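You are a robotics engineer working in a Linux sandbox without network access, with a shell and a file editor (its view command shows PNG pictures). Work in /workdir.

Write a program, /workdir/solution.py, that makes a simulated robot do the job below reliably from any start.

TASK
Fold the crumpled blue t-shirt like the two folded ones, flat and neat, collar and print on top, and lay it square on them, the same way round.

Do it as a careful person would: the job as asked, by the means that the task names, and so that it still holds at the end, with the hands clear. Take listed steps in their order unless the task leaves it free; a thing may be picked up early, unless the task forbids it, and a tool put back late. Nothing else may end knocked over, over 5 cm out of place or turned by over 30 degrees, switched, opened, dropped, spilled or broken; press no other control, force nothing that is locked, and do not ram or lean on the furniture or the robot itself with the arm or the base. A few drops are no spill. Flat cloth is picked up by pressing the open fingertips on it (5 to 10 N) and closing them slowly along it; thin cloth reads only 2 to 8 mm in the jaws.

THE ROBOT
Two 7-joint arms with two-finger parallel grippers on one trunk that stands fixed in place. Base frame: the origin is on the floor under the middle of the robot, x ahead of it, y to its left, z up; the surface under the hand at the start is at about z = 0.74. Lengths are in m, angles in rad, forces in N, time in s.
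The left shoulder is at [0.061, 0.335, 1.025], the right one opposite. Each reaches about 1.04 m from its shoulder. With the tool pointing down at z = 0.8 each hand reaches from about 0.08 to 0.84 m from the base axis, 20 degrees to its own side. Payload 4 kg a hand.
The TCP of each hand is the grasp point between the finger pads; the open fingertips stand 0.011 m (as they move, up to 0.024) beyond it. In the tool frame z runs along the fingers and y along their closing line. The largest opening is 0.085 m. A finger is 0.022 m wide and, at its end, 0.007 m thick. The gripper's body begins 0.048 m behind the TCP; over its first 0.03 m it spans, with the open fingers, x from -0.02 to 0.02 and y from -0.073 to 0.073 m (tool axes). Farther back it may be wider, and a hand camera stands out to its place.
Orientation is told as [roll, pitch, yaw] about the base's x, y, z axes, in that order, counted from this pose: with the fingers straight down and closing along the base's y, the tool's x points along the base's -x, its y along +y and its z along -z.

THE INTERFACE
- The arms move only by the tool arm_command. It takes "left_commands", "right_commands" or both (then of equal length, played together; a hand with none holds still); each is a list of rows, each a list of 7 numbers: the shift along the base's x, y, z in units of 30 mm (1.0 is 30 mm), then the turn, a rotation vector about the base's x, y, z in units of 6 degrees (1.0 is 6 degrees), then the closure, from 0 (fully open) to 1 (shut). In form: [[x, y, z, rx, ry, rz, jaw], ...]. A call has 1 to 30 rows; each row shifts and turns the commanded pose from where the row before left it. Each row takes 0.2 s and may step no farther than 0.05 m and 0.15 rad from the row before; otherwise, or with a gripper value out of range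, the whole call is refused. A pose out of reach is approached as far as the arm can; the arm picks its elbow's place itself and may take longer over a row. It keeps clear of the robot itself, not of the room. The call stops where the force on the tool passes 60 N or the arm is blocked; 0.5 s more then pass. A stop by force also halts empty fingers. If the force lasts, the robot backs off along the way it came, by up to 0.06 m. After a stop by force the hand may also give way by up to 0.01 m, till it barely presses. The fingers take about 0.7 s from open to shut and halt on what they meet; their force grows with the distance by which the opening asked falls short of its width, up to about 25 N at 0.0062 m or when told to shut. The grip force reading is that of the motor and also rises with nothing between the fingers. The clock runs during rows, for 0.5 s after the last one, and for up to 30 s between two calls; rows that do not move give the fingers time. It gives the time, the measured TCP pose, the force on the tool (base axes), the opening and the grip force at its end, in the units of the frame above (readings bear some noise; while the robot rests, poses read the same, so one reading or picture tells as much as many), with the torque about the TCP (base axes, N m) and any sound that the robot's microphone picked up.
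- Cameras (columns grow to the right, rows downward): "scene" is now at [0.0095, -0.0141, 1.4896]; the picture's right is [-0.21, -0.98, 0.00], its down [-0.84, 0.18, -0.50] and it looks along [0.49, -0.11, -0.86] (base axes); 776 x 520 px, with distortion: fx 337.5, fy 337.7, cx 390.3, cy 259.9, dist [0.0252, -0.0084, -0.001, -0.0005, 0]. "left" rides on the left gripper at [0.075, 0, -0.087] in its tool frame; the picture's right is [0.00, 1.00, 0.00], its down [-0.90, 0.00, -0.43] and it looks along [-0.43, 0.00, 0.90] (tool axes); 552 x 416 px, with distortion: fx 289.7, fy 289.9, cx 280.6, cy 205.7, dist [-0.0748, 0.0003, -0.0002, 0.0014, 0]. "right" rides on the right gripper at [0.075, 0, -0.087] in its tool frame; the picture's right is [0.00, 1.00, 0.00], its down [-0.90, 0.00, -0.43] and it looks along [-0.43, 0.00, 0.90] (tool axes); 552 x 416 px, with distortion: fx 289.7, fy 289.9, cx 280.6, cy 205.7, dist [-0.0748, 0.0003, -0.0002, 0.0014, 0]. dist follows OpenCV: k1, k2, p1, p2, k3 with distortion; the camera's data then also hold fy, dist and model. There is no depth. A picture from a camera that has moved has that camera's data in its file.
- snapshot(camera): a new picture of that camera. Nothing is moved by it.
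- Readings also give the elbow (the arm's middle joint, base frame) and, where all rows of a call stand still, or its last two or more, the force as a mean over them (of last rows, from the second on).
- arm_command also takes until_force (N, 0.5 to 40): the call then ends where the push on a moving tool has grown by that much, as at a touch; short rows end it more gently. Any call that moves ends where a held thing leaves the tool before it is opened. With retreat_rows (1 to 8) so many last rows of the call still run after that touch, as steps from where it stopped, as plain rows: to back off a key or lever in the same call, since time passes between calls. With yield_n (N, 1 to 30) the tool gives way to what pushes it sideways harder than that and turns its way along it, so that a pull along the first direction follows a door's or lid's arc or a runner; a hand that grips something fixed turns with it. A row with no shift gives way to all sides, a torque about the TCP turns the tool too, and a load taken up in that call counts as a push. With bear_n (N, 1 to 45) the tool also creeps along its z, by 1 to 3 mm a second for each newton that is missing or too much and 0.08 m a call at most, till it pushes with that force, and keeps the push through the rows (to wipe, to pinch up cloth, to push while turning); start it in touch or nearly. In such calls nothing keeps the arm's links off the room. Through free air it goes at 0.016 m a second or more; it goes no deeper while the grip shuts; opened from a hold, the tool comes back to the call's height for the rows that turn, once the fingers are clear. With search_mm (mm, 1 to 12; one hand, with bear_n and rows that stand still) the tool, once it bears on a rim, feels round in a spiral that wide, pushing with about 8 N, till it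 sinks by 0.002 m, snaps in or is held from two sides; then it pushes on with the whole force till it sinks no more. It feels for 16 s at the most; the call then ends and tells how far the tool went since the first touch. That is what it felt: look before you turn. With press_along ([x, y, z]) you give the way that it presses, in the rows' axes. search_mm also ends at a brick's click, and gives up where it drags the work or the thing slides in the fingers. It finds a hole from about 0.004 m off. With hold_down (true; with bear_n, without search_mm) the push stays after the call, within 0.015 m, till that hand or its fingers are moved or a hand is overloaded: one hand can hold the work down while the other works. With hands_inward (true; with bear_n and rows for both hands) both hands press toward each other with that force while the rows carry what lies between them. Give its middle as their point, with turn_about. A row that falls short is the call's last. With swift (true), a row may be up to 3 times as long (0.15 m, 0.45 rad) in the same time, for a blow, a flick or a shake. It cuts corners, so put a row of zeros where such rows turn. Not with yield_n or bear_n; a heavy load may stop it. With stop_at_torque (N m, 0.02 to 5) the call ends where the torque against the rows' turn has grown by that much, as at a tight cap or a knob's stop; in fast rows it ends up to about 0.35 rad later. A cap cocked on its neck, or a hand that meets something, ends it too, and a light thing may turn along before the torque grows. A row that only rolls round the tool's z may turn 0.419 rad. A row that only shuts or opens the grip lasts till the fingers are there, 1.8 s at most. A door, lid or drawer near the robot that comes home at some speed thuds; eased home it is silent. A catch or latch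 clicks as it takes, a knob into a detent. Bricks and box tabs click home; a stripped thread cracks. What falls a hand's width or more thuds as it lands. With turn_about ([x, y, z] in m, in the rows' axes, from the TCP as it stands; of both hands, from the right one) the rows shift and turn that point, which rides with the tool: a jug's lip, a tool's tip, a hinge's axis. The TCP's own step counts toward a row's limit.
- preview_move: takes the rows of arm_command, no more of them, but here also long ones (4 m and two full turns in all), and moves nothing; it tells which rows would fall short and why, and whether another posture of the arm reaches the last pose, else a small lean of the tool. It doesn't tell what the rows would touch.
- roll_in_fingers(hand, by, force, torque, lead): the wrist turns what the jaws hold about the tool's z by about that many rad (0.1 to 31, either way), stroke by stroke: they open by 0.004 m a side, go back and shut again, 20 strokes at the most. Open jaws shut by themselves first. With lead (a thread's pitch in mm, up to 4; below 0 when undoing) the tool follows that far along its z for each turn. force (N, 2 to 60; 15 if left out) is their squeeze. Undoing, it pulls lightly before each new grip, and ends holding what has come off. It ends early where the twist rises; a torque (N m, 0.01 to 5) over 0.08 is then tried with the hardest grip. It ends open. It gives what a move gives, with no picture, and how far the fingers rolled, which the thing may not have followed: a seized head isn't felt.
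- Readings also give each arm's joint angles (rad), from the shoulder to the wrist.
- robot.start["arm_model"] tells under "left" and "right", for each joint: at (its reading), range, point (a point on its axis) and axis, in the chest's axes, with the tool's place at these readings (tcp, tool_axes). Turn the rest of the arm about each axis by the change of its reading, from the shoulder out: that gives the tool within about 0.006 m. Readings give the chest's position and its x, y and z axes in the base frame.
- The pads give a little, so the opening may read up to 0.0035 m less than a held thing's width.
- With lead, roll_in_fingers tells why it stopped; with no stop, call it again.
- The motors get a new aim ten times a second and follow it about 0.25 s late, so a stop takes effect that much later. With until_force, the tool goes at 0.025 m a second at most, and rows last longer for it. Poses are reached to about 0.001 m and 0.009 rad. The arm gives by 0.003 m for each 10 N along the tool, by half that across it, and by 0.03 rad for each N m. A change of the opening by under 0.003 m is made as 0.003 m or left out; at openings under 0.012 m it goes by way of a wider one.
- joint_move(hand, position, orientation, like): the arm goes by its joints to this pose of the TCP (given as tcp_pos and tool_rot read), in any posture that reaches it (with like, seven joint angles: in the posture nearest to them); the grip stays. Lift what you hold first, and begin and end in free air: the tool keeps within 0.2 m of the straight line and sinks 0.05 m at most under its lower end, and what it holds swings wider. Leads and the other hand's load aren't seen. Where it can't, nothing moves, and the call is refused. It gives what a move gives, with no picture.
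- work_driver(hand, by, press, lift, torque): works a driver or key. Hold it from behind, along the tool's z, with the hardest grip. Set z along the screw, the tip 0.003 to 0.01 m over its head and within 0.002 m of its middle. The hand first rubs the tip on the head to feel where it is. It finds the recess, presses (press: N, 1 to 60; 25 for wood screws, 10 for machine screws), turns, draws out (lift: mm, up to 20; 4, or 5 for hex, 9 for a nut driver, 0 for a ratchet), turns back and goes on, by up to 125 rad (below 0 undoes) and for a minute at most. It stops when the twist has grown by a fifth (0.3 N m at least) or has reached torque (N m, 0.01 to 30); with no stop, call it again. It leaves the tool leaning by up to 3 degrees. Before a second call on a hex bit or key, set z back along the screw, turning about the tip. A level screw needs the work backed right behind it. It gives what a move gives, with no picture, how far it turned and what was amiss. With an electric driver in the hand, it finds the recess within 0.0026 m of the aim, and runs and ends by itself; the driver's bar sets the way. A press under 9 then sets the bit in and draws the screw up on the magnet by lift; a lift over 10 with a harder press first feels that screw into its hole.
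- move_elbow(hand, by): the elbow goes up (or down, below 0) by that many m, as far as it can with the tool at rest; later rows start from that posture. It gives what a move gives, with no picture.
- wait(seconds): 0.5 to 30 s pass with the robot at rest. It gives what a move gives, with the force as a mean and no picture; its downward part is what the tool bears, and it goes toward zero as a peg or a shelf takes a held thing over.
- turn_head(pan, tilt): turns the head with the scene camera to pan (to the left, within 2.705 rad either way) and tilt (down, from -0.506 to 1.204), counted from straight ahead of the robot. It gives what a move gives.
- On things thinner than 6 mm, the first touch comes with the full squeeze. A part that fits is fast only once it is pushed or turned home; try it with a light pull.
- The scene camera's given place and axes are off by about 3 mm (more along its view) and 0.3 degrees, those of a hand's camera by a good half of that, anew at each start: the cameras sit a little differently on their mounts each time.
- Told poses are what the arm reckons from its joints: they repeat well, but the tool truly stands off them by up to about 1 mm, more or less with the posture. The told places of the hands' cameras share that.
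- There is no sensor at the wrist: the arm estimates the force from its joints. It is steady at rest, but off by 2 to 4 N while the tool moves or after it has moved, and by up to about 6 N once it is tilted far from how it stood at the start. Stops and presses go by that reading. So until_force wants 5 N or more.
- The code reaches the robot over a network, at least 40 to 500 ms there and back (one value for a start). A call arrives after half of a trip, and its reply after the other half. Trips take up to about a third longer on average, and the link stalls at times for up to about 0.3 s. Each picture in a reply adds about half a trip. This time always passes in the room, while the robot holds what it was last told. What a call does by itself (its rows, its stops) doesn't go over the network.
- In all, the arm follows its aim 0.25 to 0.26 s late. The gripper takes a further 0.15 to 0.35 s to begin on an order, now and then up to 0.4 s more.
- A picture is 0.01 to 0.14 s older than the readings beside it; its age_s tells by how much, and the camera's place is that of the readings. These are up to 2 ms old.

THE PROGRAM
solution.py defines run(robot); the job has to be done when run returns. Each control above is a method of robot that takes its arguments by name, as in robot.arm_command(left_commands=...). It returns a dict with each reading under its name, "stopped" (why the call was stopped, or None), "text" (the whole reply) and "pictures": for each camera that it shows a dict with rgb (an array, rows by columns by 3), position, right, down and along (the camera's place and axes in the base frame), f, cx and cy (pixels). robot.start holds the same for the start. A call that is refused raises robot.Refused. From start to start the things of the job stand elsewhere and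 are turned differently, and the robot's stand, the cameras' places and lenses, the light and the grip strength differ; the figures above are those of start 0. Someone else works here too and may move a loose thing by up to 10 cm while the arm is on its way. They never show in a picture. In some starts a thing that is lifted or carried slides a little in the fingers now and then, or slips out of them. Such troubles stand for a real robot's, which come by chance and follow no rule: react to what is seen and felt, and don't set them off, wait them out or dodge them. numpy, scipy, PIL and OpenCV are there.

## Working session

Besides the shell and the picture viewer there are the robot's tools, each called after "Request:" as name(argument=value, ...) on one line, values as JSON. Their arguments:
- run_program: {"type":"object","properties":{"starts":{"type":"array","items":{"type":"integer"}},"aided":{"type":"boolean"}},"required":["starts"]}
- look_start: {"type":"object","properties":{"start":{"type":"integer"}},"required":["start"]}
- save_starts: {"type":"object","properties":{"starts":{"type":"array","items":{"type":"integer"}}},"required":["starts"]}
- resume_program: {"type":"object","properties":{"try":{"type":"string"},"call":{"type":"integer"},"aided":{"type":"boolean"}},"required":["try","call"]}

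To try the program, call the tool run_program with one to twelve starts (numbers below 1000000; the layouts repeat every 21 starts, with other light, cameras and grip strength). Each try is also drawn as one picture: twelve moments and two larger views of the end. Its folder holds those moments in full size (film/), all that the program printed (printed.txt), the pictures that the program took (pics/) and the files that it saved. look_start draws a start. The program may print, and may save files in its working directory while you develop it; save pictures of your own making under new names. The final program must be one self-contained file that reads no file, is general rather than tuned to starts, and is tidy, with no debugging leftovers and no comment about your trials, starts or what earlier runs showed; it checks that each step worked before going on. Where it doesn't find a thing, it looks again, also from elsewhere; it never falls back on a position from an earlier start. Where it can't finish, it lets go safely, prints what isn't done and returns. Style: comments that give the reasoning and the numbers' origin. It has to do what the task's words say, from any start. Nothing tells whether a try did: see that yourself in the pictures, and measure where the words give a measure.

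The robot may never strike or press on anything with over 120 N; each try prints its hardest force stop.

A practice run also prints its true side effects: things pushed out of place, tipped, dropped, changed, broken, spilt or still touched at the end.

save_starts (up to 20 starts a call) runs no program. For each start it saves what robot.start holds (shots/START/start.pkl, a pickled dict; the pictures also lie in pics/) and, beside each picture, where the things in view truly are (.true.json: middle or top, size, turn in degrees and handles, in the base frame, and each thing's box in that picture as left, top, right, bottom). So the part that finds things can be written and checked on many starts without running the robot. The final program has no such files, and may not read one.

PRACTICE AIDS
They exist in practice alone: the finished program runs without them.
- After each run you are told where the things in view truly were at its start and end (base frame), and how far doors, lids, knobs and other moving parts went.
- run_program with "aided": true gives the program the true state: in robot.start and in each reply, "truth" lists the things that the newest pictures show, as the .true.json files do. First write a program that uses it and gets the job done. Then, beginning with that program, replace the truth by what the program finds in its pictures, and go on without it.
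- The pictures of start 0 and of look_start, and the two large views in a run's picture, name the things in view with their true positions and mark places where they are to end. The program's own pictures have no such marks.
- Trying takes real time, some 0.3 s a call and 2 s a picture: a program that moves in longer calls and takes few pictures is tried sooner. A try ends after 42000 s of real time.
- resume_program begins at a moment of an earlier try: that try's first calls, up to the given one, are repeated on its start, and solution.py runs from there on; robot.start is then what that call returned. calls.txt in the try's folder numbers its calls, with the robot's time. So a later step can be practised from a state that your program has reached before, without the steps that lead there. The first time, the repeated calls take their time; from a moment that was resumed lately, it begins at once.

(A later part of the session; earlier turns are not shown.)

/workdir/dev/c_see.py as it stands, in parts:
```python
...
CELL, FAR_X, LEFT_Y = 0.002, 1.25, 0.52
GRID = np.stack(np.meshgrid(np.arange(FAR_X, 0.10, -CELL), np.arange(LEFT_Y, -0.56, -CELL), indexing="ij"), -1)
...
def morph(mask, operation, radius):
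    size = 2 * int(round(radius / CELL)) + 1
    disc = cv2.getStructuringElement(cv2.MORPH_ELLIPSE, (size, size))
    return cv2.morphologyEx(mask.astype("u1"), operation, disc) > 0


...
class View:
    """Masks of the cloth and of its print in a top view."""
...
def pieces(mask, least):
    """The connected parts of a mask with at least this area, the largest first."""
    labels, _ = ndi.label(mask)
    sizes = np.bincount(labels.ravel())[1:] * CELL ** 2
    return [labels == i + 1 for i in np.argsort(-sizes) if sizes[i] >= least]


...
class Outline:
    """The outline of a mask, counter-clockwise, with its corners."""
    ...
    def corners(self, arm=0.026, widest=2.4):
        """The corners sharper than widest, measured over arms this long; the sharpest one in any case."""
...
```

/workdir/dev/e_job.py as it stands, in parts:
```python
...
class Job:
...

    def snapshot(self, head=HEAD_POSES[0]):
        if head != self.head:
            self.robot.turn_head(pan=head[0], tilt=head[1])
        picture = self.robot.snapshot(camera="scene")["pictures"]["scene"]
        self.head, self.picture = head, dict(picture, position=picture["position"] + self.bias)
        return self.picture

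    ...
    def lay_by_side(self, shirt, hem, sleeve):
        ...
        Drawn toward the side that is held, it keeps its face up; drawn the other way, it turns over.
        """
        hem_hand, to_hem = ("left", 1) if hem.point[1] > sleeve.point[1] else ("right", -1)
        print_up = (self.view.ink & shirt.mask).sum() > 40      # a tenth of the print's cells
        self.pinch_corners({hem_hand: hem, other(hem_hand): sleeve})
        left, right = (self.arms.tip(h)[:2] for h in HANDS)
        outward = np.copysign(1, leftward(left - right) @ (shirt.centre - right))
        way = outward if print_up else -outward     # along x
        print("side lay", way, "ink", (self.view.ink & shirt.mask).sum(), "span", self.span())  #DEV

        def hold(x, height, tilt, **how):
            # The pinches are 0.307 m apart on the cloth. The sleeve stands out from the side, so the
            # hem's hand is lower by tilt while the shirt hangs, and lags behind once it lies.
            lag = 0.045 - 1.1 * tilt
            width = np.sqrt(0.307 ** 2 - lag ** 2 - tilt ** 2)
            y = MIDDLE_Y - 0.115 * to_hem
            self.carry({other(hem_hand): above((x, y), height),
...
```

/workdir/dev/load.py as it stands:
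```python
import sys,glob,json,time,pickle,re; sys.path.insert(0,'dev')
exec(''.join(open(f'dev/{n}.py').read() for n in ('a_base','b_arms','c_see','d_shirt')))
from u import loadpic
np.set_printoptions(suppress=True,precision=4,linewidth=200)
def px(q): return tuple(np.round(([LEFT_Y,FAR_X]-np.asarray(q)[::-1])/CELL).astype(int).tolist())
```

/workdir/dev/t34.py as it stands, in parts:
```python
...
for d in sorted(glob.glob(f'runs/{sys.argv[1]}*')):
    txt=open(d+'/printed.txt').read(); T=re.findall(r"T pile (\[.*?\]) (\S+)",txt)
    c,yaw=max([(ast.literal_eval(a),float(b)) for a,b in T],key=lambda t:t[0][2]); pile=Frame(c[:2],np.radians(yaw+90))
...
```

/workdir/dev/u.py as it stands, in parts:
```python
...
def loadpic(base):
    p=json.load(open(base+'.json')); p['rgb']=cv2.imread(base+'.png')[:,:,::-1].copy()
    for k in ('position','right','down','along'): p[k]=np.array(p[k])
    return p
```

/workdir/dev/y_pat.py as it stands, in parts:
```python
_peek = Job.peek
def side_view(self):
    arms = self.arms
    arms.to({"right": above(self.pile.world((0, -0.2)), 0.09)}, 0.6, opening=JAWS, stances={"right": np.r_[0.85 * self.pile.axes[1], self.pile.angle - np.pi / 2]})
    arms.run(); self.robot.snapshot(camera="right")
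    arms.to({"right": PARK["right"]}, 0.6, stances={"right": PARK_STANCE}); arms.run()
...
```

View /workdir/dev/m.jpg

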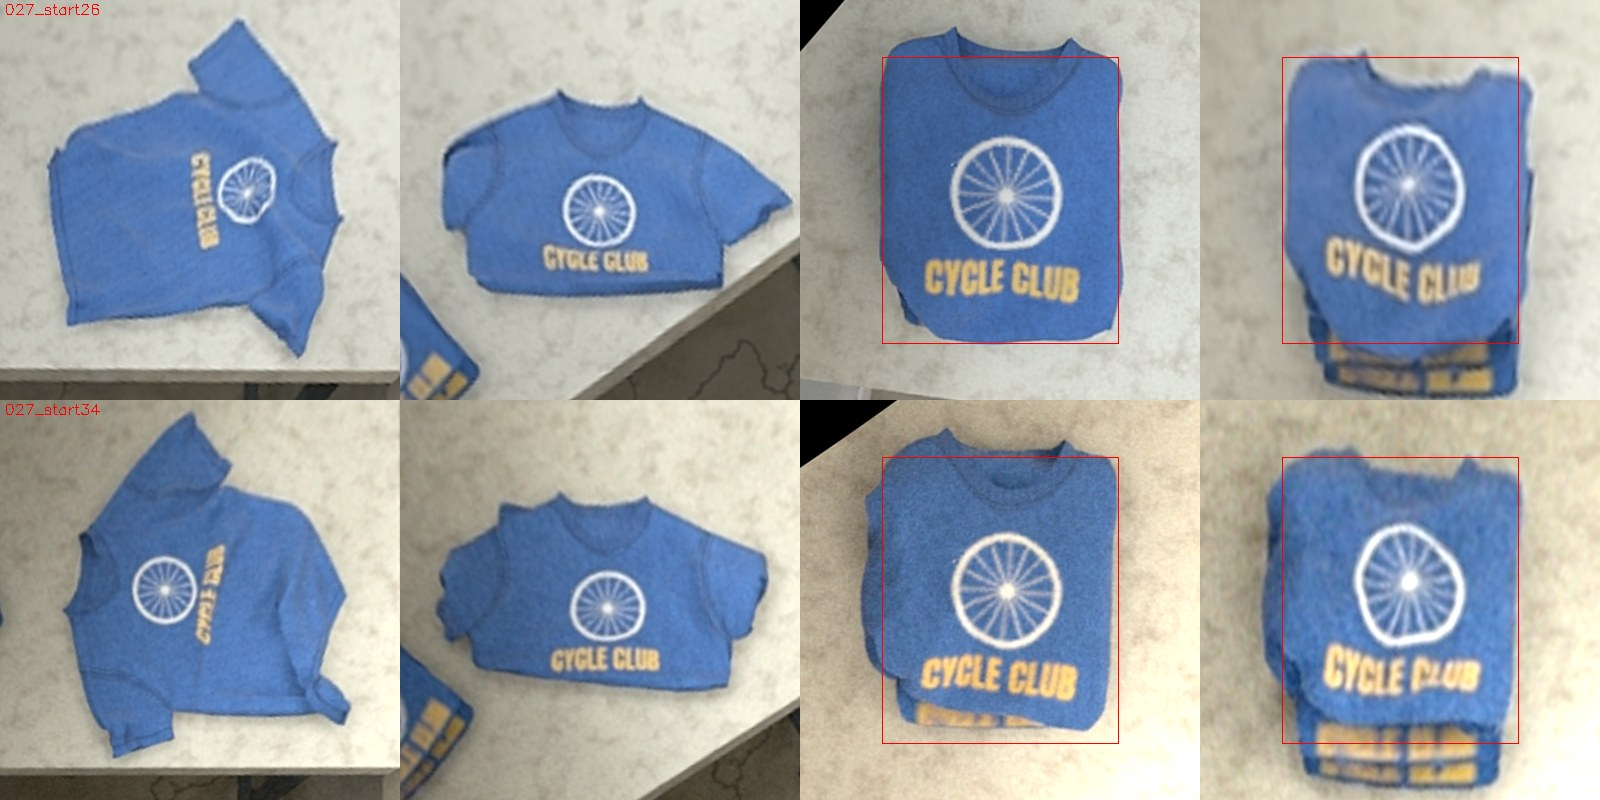

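```bash
cd /workdir; cat dev/t27.py; python3 dev/t27.py 027_start26 9 140
```

```text
"""top views of all scene pictures of a run"""
exec(open('dev/load.py').read())
d=sys.argv[1]; a,b=int(sys.argv[2]),int(sys.argv[3]); ims=[]
for f in sorted(glob.glob(f'runs/{d}/pics/*scene.png')):
    n=int(f.split('/')[-1][:3])
    if not a<=n<=b: continue
    im=top_view(loadpic(f[:-4]),0.005)[60:500,100:520,::-1]; im=cv2.resize(im,None,fx=0.6,fy=0.6,interpolation=cv2.INTER_AREA)
    g=np.percentile(im,85); im=np.clip(im*(210/g),0,255).astype('u1'); cv2.putText(im,str(n),(2,14),0,0.5,(0,0,255)); ims.append(im)
while len(ims)%8: ims.append(ims[0]*0)
cv2.imwrite('dev/m.jpg',np.vstack([np.hstack(ims[i:i+8]) for i in range(0,len(ims),8)]),[1,85])
```

View /workdir/dev/m.jpg

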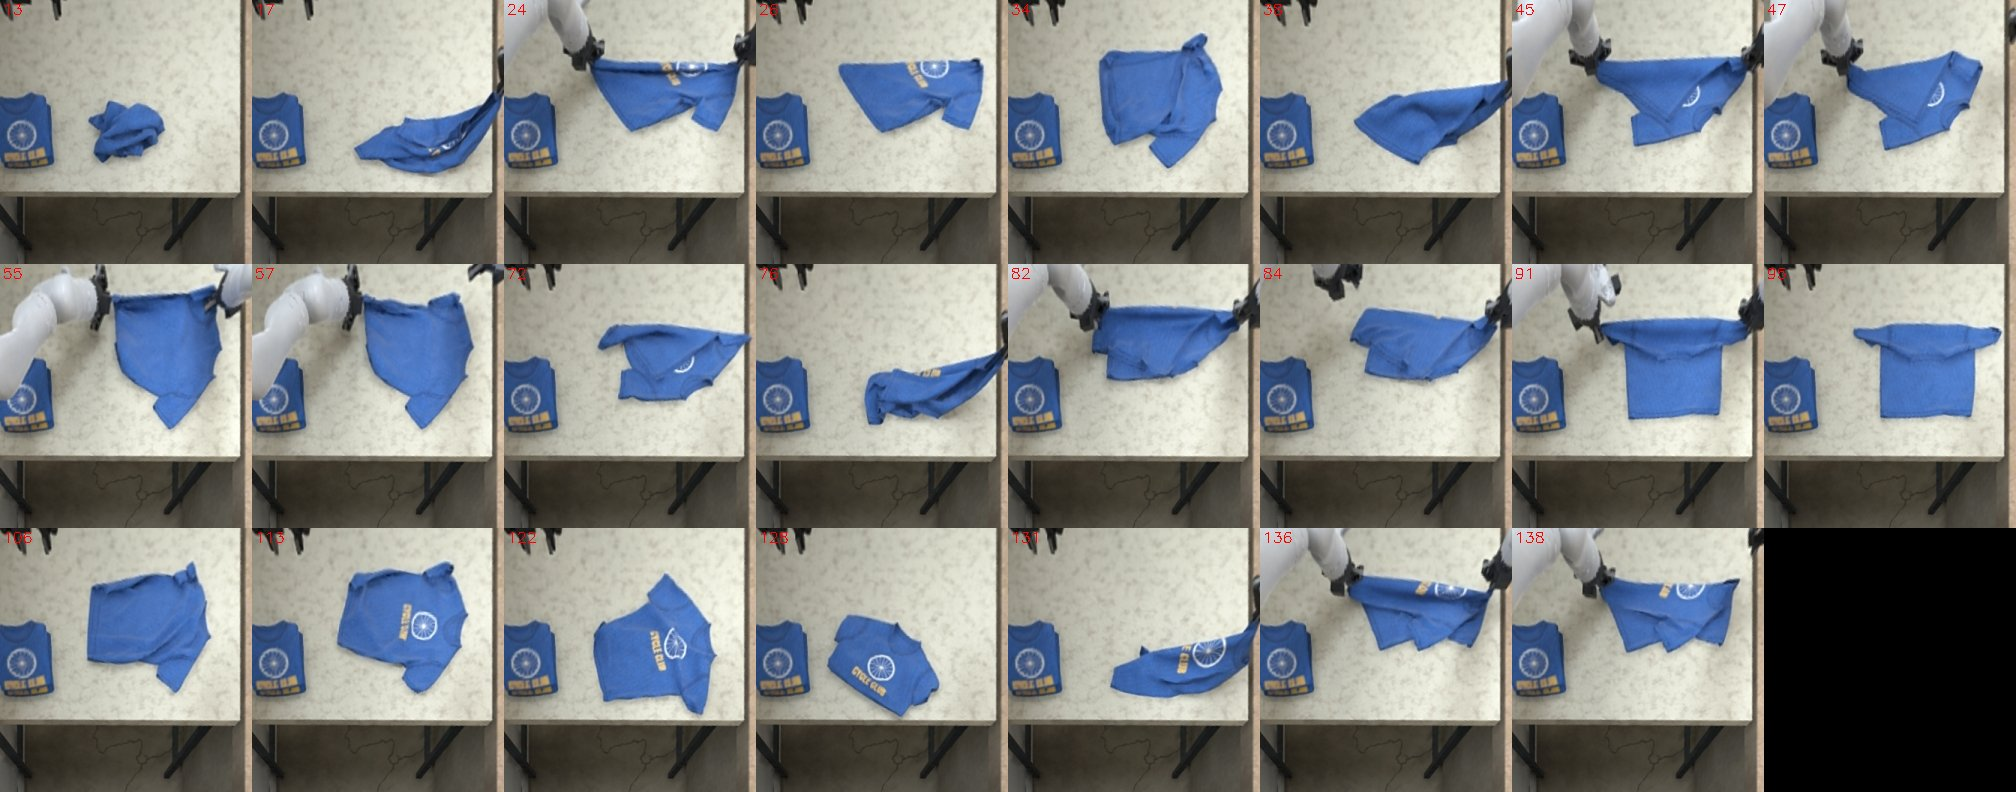

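```bash
cd /workdir; cat > dev/t35.py <<'EOF'
"""ink at each lay_by_side decision"""
exec(open('dev/load.py').read())
ims=[]
for d in sorted(glob.glob('runs/01[5-9]_start*')+glob.glob('runs/02[1-9]_start*')):
    L=open(d+'/printed.txt').read().split('\n')
    S=sorted(glob.glob(d+'/pics/*scene.png'))[1:]; k=-1
    for l in L:
        if l.startswith('#') and ' snapshot ' in l and 'peek<' not in l and 'stereo' not in l and 'side_view' not in l and 'neat<' not in l: k+=1
        if l.startswith('side lay') and 0<=k<len(S):
            p=loadpic(S[k][:-4]); v=View(p,0.005); ps=pieces(v.cloth&(GRID[...,1]<0.09)&(GRID[...,1]>-0.53),0.03)
            if not ps: continue
            m=ps[0]; ink=(v.ink&m).sum(); ye=(v.yellow&m).sum(); nb=(morph(m,cv2.MORPH_ERODE,0.004)&~v.blue).sum(); li=(morph(m,cv2.MORPH_ERODE,0.006)&(v.light>1.5)).sum()
            if ink<125:
                c=np.argwhere(m).mean(0).astype(int); im=np.pad(v.rgb,((150,150),(150,150),(0,0)))[c[0]:c[0]+300,c[1]:c[1]+300,::-1]; im=np.clip(im*(210/np.percentile(im,85)),0,255).astype('u1'); im=cv2.resize(im,(220,220),interpolation=cv2.INTER_AREA)
                cv2.putText(im,f'{d[5:]} {S[k][-13:-10]}',(2,14),0,0.45,(0,0,255)); cv2.putText(im,f'i{ink} y{ye} n{nb} l{li}',(2,212),0,0.5,(0,0,255)); ims.append((ink,im))
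ims=[i for _,i in sorted(ims,key=lambda t:-t[0])]
while len(ims)%8: ims.append(ims[0]*0)
cv2.imwrite('dev/m.jpg',np.vstack([np.hstack(ims[i:i+8]) for i in range(0,len(ims),8)]),[1,85])
EOF
python3 dev/t35.py; cp dev/m.jpg dev/m1.jpg; python3 dev/t27.py 027_start34 9 125; for d in runs/01[3-9]_start5; do echo $d; grep -E "^waist|^half" $d/printed.txt | sed 's/.*seen//' | cut -c1-120; done
```

```text
runs/013_start5
runs/014_start5
runs/015_start5
runs/017_start5
 [ 0.269  0.004  0.004  0.094 -0.006  0.05 ] error 2.5 area 0.1216
 [ 0.114  0.24  -0.034  0.006  0.099  0.011  0.165 -0.139] error 26.5 area 0.0779
 [ 0.114  0.241 -0.035  0.006  0.099  0.011  0.165 -0.137] error 27.5 area 0.0779
 [ 0.288  0.004  0.007  0.121  0.007 -0.1  ] error 13.1 area 0.1137
 [ 0.292  0.002  0.002  0.086 -0.001  0.036] error 0.4 area 0.1338
 [ 0.083  0.218 -0.003  0.002  0.101  0.004  0.173 -0.158] error 2.5 area 0.0738
runs/018_start5
 [ 0.273  0.003  0.002  0.084  0.01  -0.022] error 0.6 area 0.1315
 [ 0.084  0.237 -0.016 -0.002  0.086  0.008  0.168 -0.146] error 8.2 area 0.0765
```

View /workdir/dev/m1.jpg

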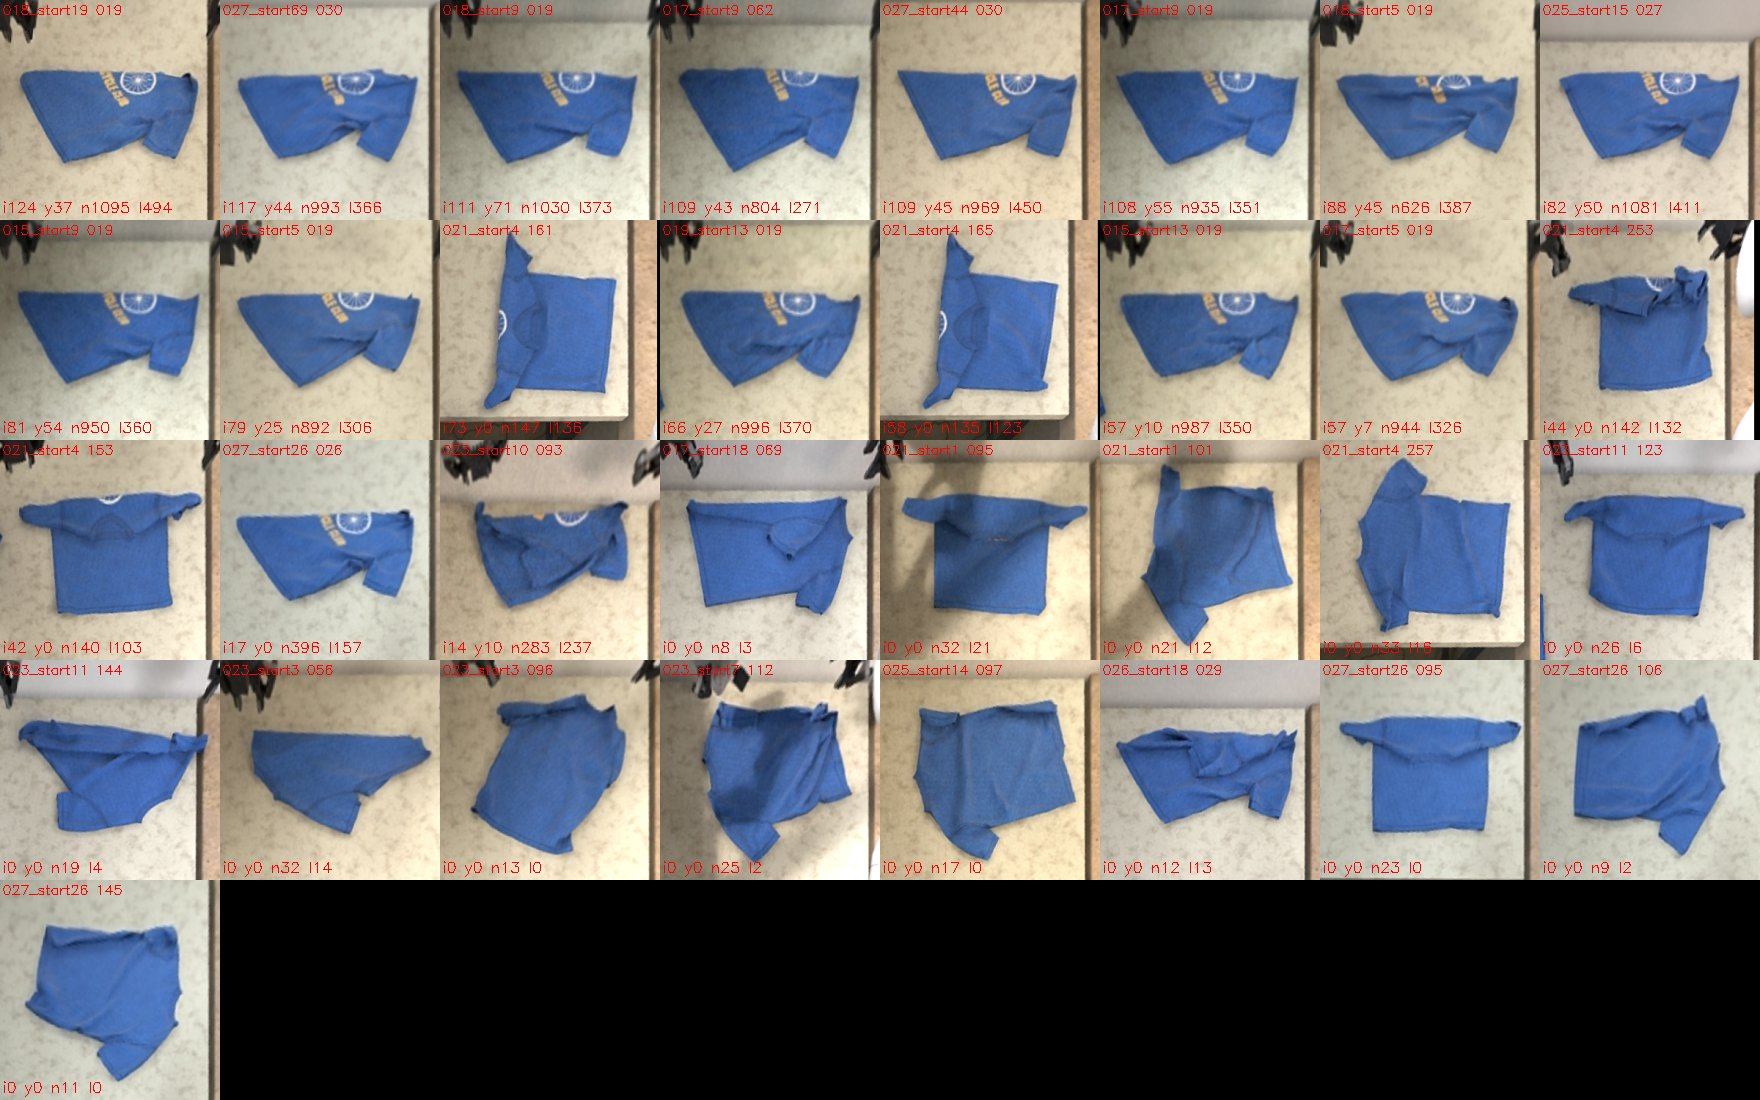

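View /workdir/dev/m.jpg

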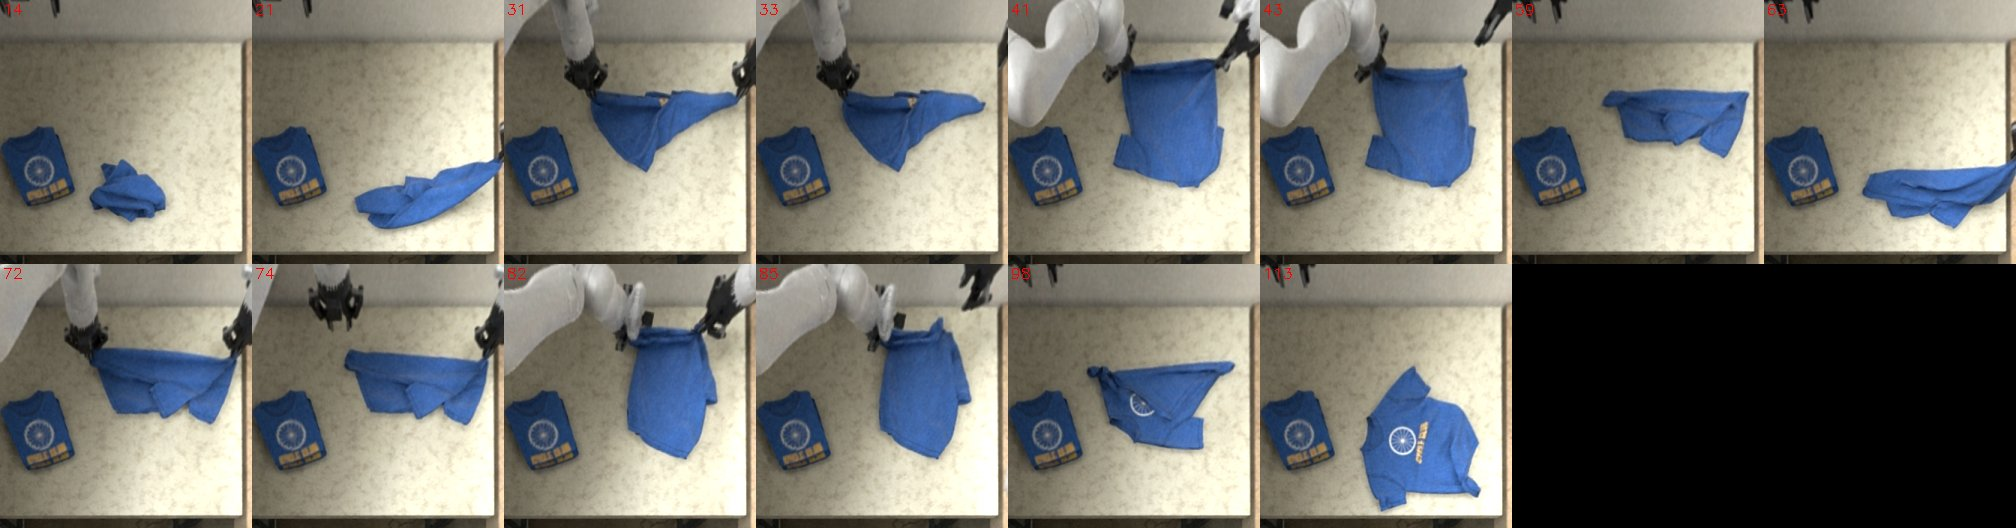

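```bash
cd /workdir; cat > dev/t36.py <<'EOF'
exec(open('dev/load.py').read())
ims=[]
for d in sorted(glob.glob('runs/02[1-9]_start*')):
    L=open(d+'/printed.txt').read().split('\n')
    S=sorted(glob.glob(d+'/pics/*scene.png'))[1:]
    if len(S)<3: continue
    p=loadpic(S[1][:-4]); v=View(p,0.005); ps=pieces(v.cloth&(GRID[...,1]<0.09)&(GRID[...,1]>-0.53),0.01); o=Outline(ps[0])
    c=np.argwhere(ps[0]).mean(0).astype(int); im=v.rgb[c[0]-75:c[0]+75,c[1]-75:c[1]+75,::-1]; im=np.clip(im*(210/np.percentile(im,85)),0,255).astype('u1'); im=cv2.resize(im,(300,300),interpolation=cv2.INTER_CUBIC)
    for k in o.corners(widest=3):
        r=((FAR_X-k.point[0])/CELL-c[0]+75)*2; q=((LEFT_Y-k.point[1])/CELL-c[1]+75)*2
        if k.angle<2.2: cv2.circle(im,(int(q),int(r)),3,(0,0,255)); cv2.putText(im,f'{k.angle:.2f}',(int(q)-10,int(r)-6),0,0.45,(0,0,200))
    cv2.putText(im,d[5:],(2,14),0,0.45,(0,0,255)); ims.append(im)
while len(ims)%6: ims.append(ims[0]*0)
cv2.imwrite('dev/m.jpg',np.vstack([np.hstack(ims[i:i+6]) for i in range(0,len(ims),6)]),[1,85])
EOF
python3 dev/t36.py; grep -v '^ *$' runs/027_start34/printed.txt | sed -n '/^#11 /,/^#19 /p' | cut -c1-170 | grep -v "T pile"
```

```text
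#11 [44s t=None] snapshot snapshot<work  
     T [[0.408, -0.104, 0.742], [0.473, -0.132, 0.767], [0.459, -0.025, 0.741], [0.449, -0.183, 0.741]] [0.551, -0.039, 0.741] 0.2 0.813 box [[0.587, -0.029, 0.745], [0.4
pile now (array([0.571, 0.195]), np.float64(20.5470860861442))
#12 [49s t=27.1] arm_command call<play<pinch 4 
     r [ 0.575 -0.032  0.801] face 0.07 z 0.00,0.00 F [0.5, 1.1, -1.4] o 0.0399 0.2 elb [ 0.35 -0.18  1.29]
#13 [71s t=30.4] arm_command call<play<pinch 2 
     r [ 0.574 -0.03   0.751] face 0.07 z 0.00,0.00 F [0.4, -0.1, 0.1] o 0.0399 0.0 elb [ 0.36 -0.17  1.27]
#14 [249s t=37.9] arm_command call<play<pinch 8 
     r [ 0.576 -0.03   0.743] face 0.07 z 0.01,0.00 F [-1.0, -2.5, 5.4] o 0.0023 29.5 elb [ 0.36 -0.17  1.27]
#15 [346s t=42.5] arm_command call<play<take_ends 16 
     r [ 0.48  -0.409  0.901] face -0.00 z 0.00,0.00 F [1.0, -0.5, -1.3] o 0.0023 29.6 elb [ 0.23 -0.35  1.41]
#16 [349s t=None] snapshot snapshot<search<look<take_ends  
     T [[0.451, -0.031, 0.742], [0.406, -0.074, 0.742], [0.547, -0.322, 0.747], [0.49, -0.195, 0.78]] [0.48, -0.395, 0.875] 0.32 0.911 box [[0.558, -0.312, 0.746], [0.472
#17 [393s t=44.7] arm_command call<play<pinch 3 
     l [ 0.469 -0.034  0.8  ] face -0.06 z 0.00,-0.00 F [-1.9, -0.1, -1.0] o 0.0403 0.0 elb [0.29 0.15 1.32]
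#18 [467s t=47.9] arm_command call<play<pinch 2 
     l [ 0.468 -0.035  0.752] face -0.06 z 0.00,-0.00 F [-0.6, 0.9, 1.0] o 0.0403 0.1 elb [0.31 0.13 1.3 ]
#19 [644s t=55.6] arm_command call<play<pinch 8 
```

View /workdir/dev/m.jpg

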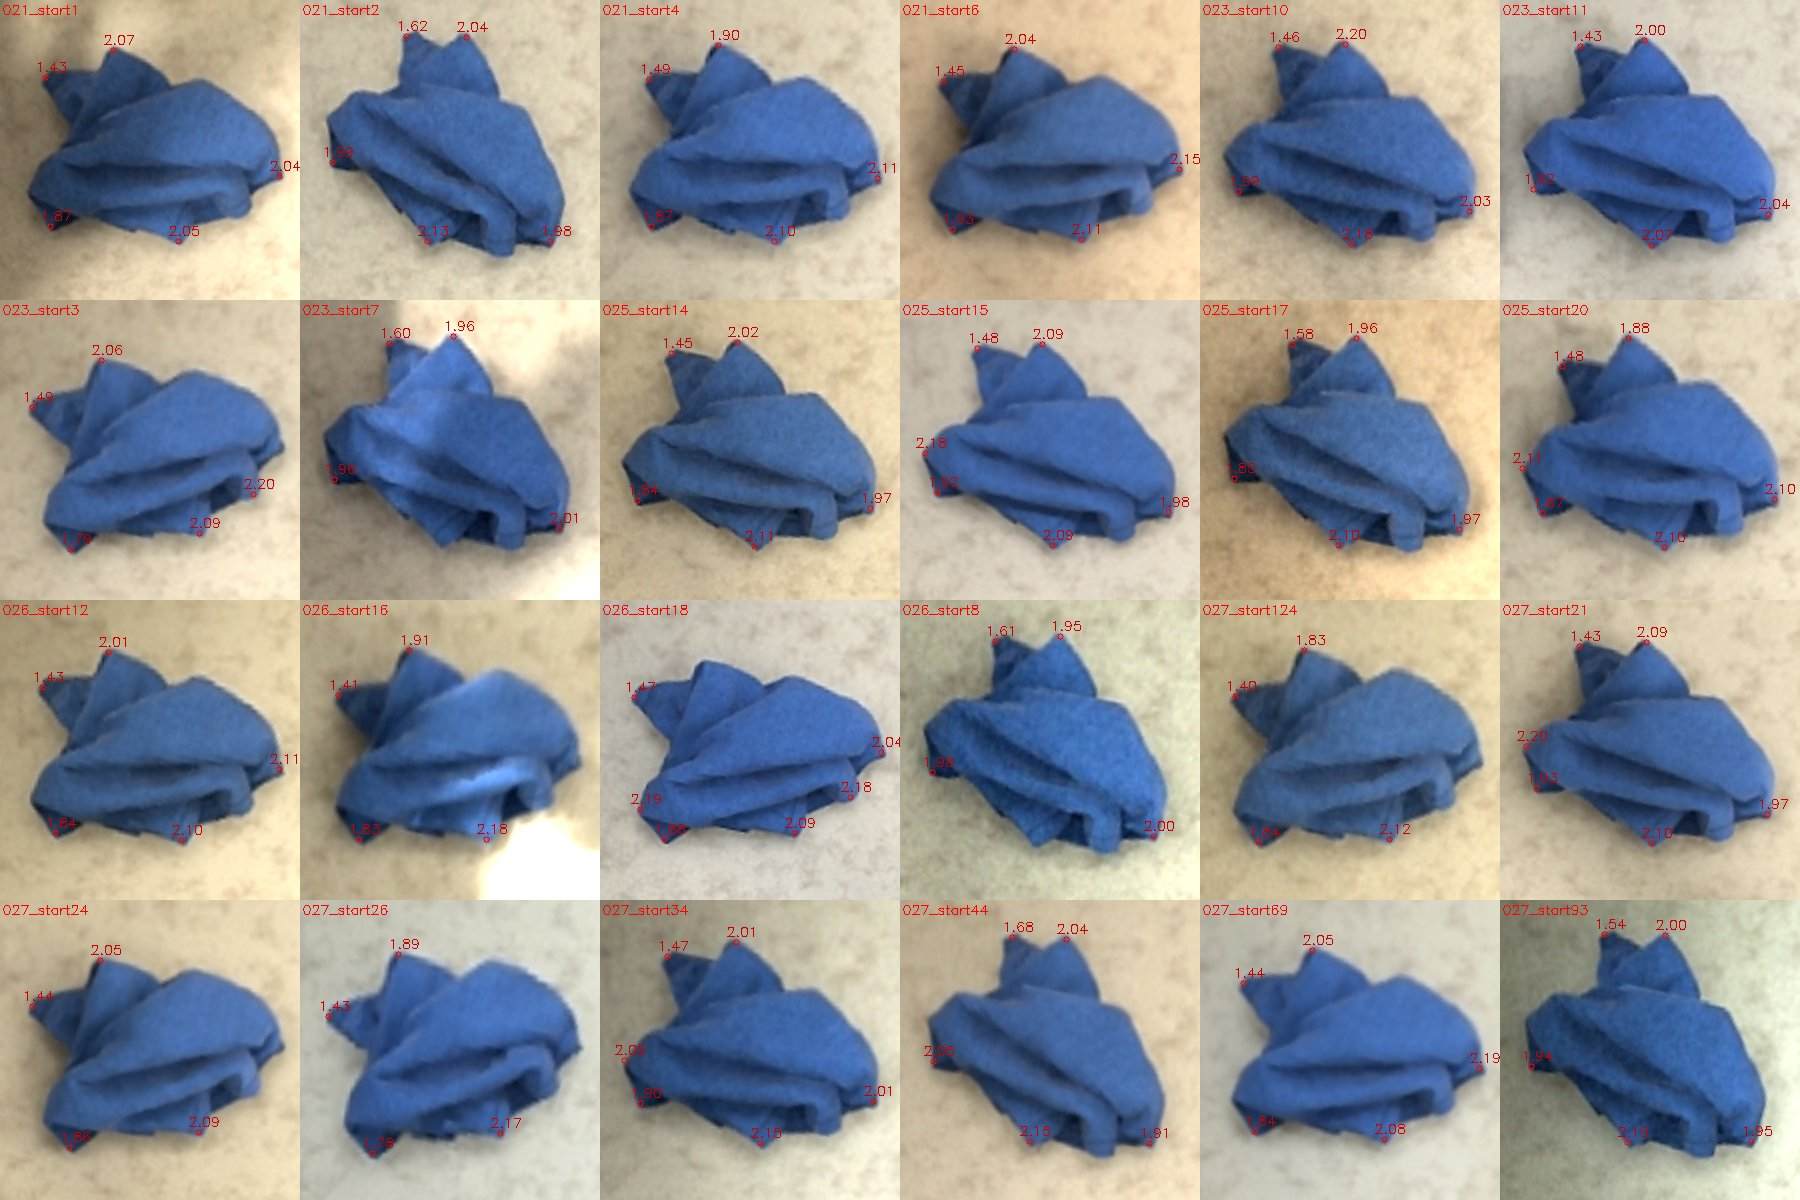

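```bash
cd /workdir; grep -n "near = \|start, end =\|self.far =" dev/old_e_job_016.py dev/old_e_job_019.py dev/e_job.py | cut -c1-190; for d in runs/02[5-7]_start*; do echo -n "${d:5} "; grep -E "^waist|^half|^packet" $d/printed.txt | tail -4 | sed -E 's/^waist.*seen/ W/; s/^half.*seen/ H/; s/^packet.*wheel/ P/; s/margins.*//; s/area.*//' | tr -d '\n' | tr -s ' ' | cut -c1-250; echo; done | grep .
```

```text
dev/old_e_job_016.py:28:        self.pile = self.front = self.far = self.head = self.picture = self.view = None
dev/old_e_job_016.py:57:        self.far = min(self.arms.wall - 0.07, 0.98)
dev/old_e_job_016.py:246:        near = max(self.front + 0.04, 0.31) if way < 0 else np.clip(self.front - 0.02, 0.35, 0.5)
dev/old_e_job_016.py:247:        start, end = (near, min(near + 0.53, self.far - 0.01))[::int(way)]
dev/old_e_job_016.py:311:        pile, near = self.pile, -FOLDED_LENGTH / 2
dev/old_e_job_019.py:27:        self.pile = self.front = self.far = self.head = self.picture = self.view = None
dev/old_e_job_019.py:56:        self.far = min(self.arms.wall - 0.07, 0.98)
dev/old_e_job_019.py:245:        near = max(self.front + 0.04, 0.31) if way < 0 else np.clip(self.front - 0.02, 0.35, 0.5)
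dev/old_e_job_019.py:246:        start, end = (near, min(near + 0.53, self.far - 0.01))[::int(way)]
dev/e_job.py:31:        self.pile = self.front = self.far = self.head = self.picture = self.view = None
dev/e_job.py:80:        self.far = min(self.arms.wall - 0.07, 0.98)     # the fingertips keep off the wall and within reach
dev/e_job.py:334:        near = max(self.front + 0.04, 0.31) if way < 0 else np.clip(self.front - 0.02, 0.35, 0.5)
dev/e_job.py:335:        start, end = (near, min(near + 0.53, self.far - 0.01))[::int(way)]
025_start14  W [0.277 0.13 0.009 0.017 0.087 0.017 0.318] error 44.8 W [0.291 0.141 0.003 0.002 0.077 0.001 0.034] error 1.5 H [ 0.091 0.006 0.229 0.001 -0.006 0.106 0.163 0.164] error 2.5 P [ 0.015 -0.006] 
025_start15  W [ 0.272 0.129 0.001 0.004 0.081 -0.002 0.026] error 1.4 H [ 0.082 0.004 0.227 -0.008 -0.002 0.093 0.166 0.154] error 1.1 P [0.008 0.003] 
025_start17  W [ 0.29 0.14 0.003 0.002 0.077 -0.005 -0.023] error 1.3 H [ 0.09 0.004 0.231 -0.006 -0.008 0.091 0.162 0.16 ] error 1.7 P [0.015 0.005] 
025_start20  W [ 0.281 0.132 0.004 0.004 0.08 -0.004 0.017] error 1.0 H [ 0.094 0.006 0.239 -0.014 0.001 0.087 0.163 0.155] error 5.3 P [0.019 0.005] 
026_start12  W [ 0.274 0.127 0.002 0.004 0.074 -0.01 0.005] error 2.8 H [ 0.083 0.004 0.229 -0.001 -0.007 0.092 0.165 0.152] error 0.9 P [ 0.014 -0.001] P [ 0.014 -0.001] 
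026_start16  W [ 0.278 0.135 0.003 0.002 0.07 -0.004 0.087] error 2.9 H [ 0.086 0.005 0.232 -0.014 -0.001 0.089 0.157 0.158] error 2.2 P [ 0.008 -0.002] P [ 0.009 -0.002] 
026_start18  W [0.292 0.134 0.004 0.002 0.077 0.001 0.035] error 0.8 H [ 0.079 0.004 0.224 0.002 -0.005 0.101 0.165 0.162] error 1.3 P [ 0.015 -0.003] P [ 0.015 -0.003] 
026_start8  W [ 0.285 0.139 0.002 0.002 0.077 -0.003 -0.035] error 0.8 H [ 0.086 0.003 0.228 -0.01 -0.006 0.091 0.166 0.157] error 1.6 P [0.016 0.006] P [0.015 0.009] 
027_start124  W [ 0.285 0.14 0.002 0.002 0.073 -0.002 -0.018] error 2.0 H [ 0.086 0.004 0.232 -0.008 -0.002 0.096 0.162 0.163] error 1.0 P [0.011 0.009] P [0.01 0.011] 
027_start21  W [ 0.28 0.132 0.004 0.002 0.079 0.001 -0.017] error 0.5 H [ 0.089 0.003 0.233 -0.009 -0.002 0.092 0.167 0.16 ] error 1.9 P [0.014 0.008] P [0.014 0.01 ] 
027_start24  W [ 0.276 0.128 0.002 0.002 0.077 -0.006 0.021] error 1.1 H [ 0.091 0.006 0.234 -0.007 -0.004 0.092 0.166 0.157] error 2.7 P [0.024 0.002] P [0.025 0.005] 
027_start26  W [ 0.269 0.123 0.002 0.004 0.086 -0.001 0.063] error 4.8 H [ 0.104 0.004 0.246 -0.005 0.011 0.101 0.164 0.152] error 11.0 P [ 0.035 -0.005] P [ 0.037 -0.007] 
027_start34  W [ 0.284 0.122 0.003 0.003 0.089 -0.001 -0.022] error 5.8 H [ 0.098 0.002 0.231 0.02 -0.006 0.106 0.168 0.16 ] error 6.8 P [ 0.036 -0.01 ] P [ 0.039 -0.01 ] 
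027_start44  W [ 0.278 0.132 0.002 0.005 0.078 -0.007 -0.016] error 1.2 H [ 0.085 0.004 0.228 -0.001 -0.007 0.084 0.17 0.157] error 2.2 P [0.015 0.003] P [0.016 0.005] 
027_start69  W [ 0.279 0.131 0.002 0.003 0.074 -0.002 0.03 ] error 1.1 H [ 0.089 0.007 0.231 -0.011 -0.002 0.087 0.164 0.158] error 2.9 P [ 0.003 -0.001] P [0.004 0.002] 
027_start93  W [ 0.286 0.133 0.002 0.003 0.084 -0.001 -0.013] error 0.9 H [ 0.084 0.002 0.23 -0.006 0.001 0.098 0.169 0.161] error 1.2 P [0.014 0.004] P [0.014 0.005] 
```

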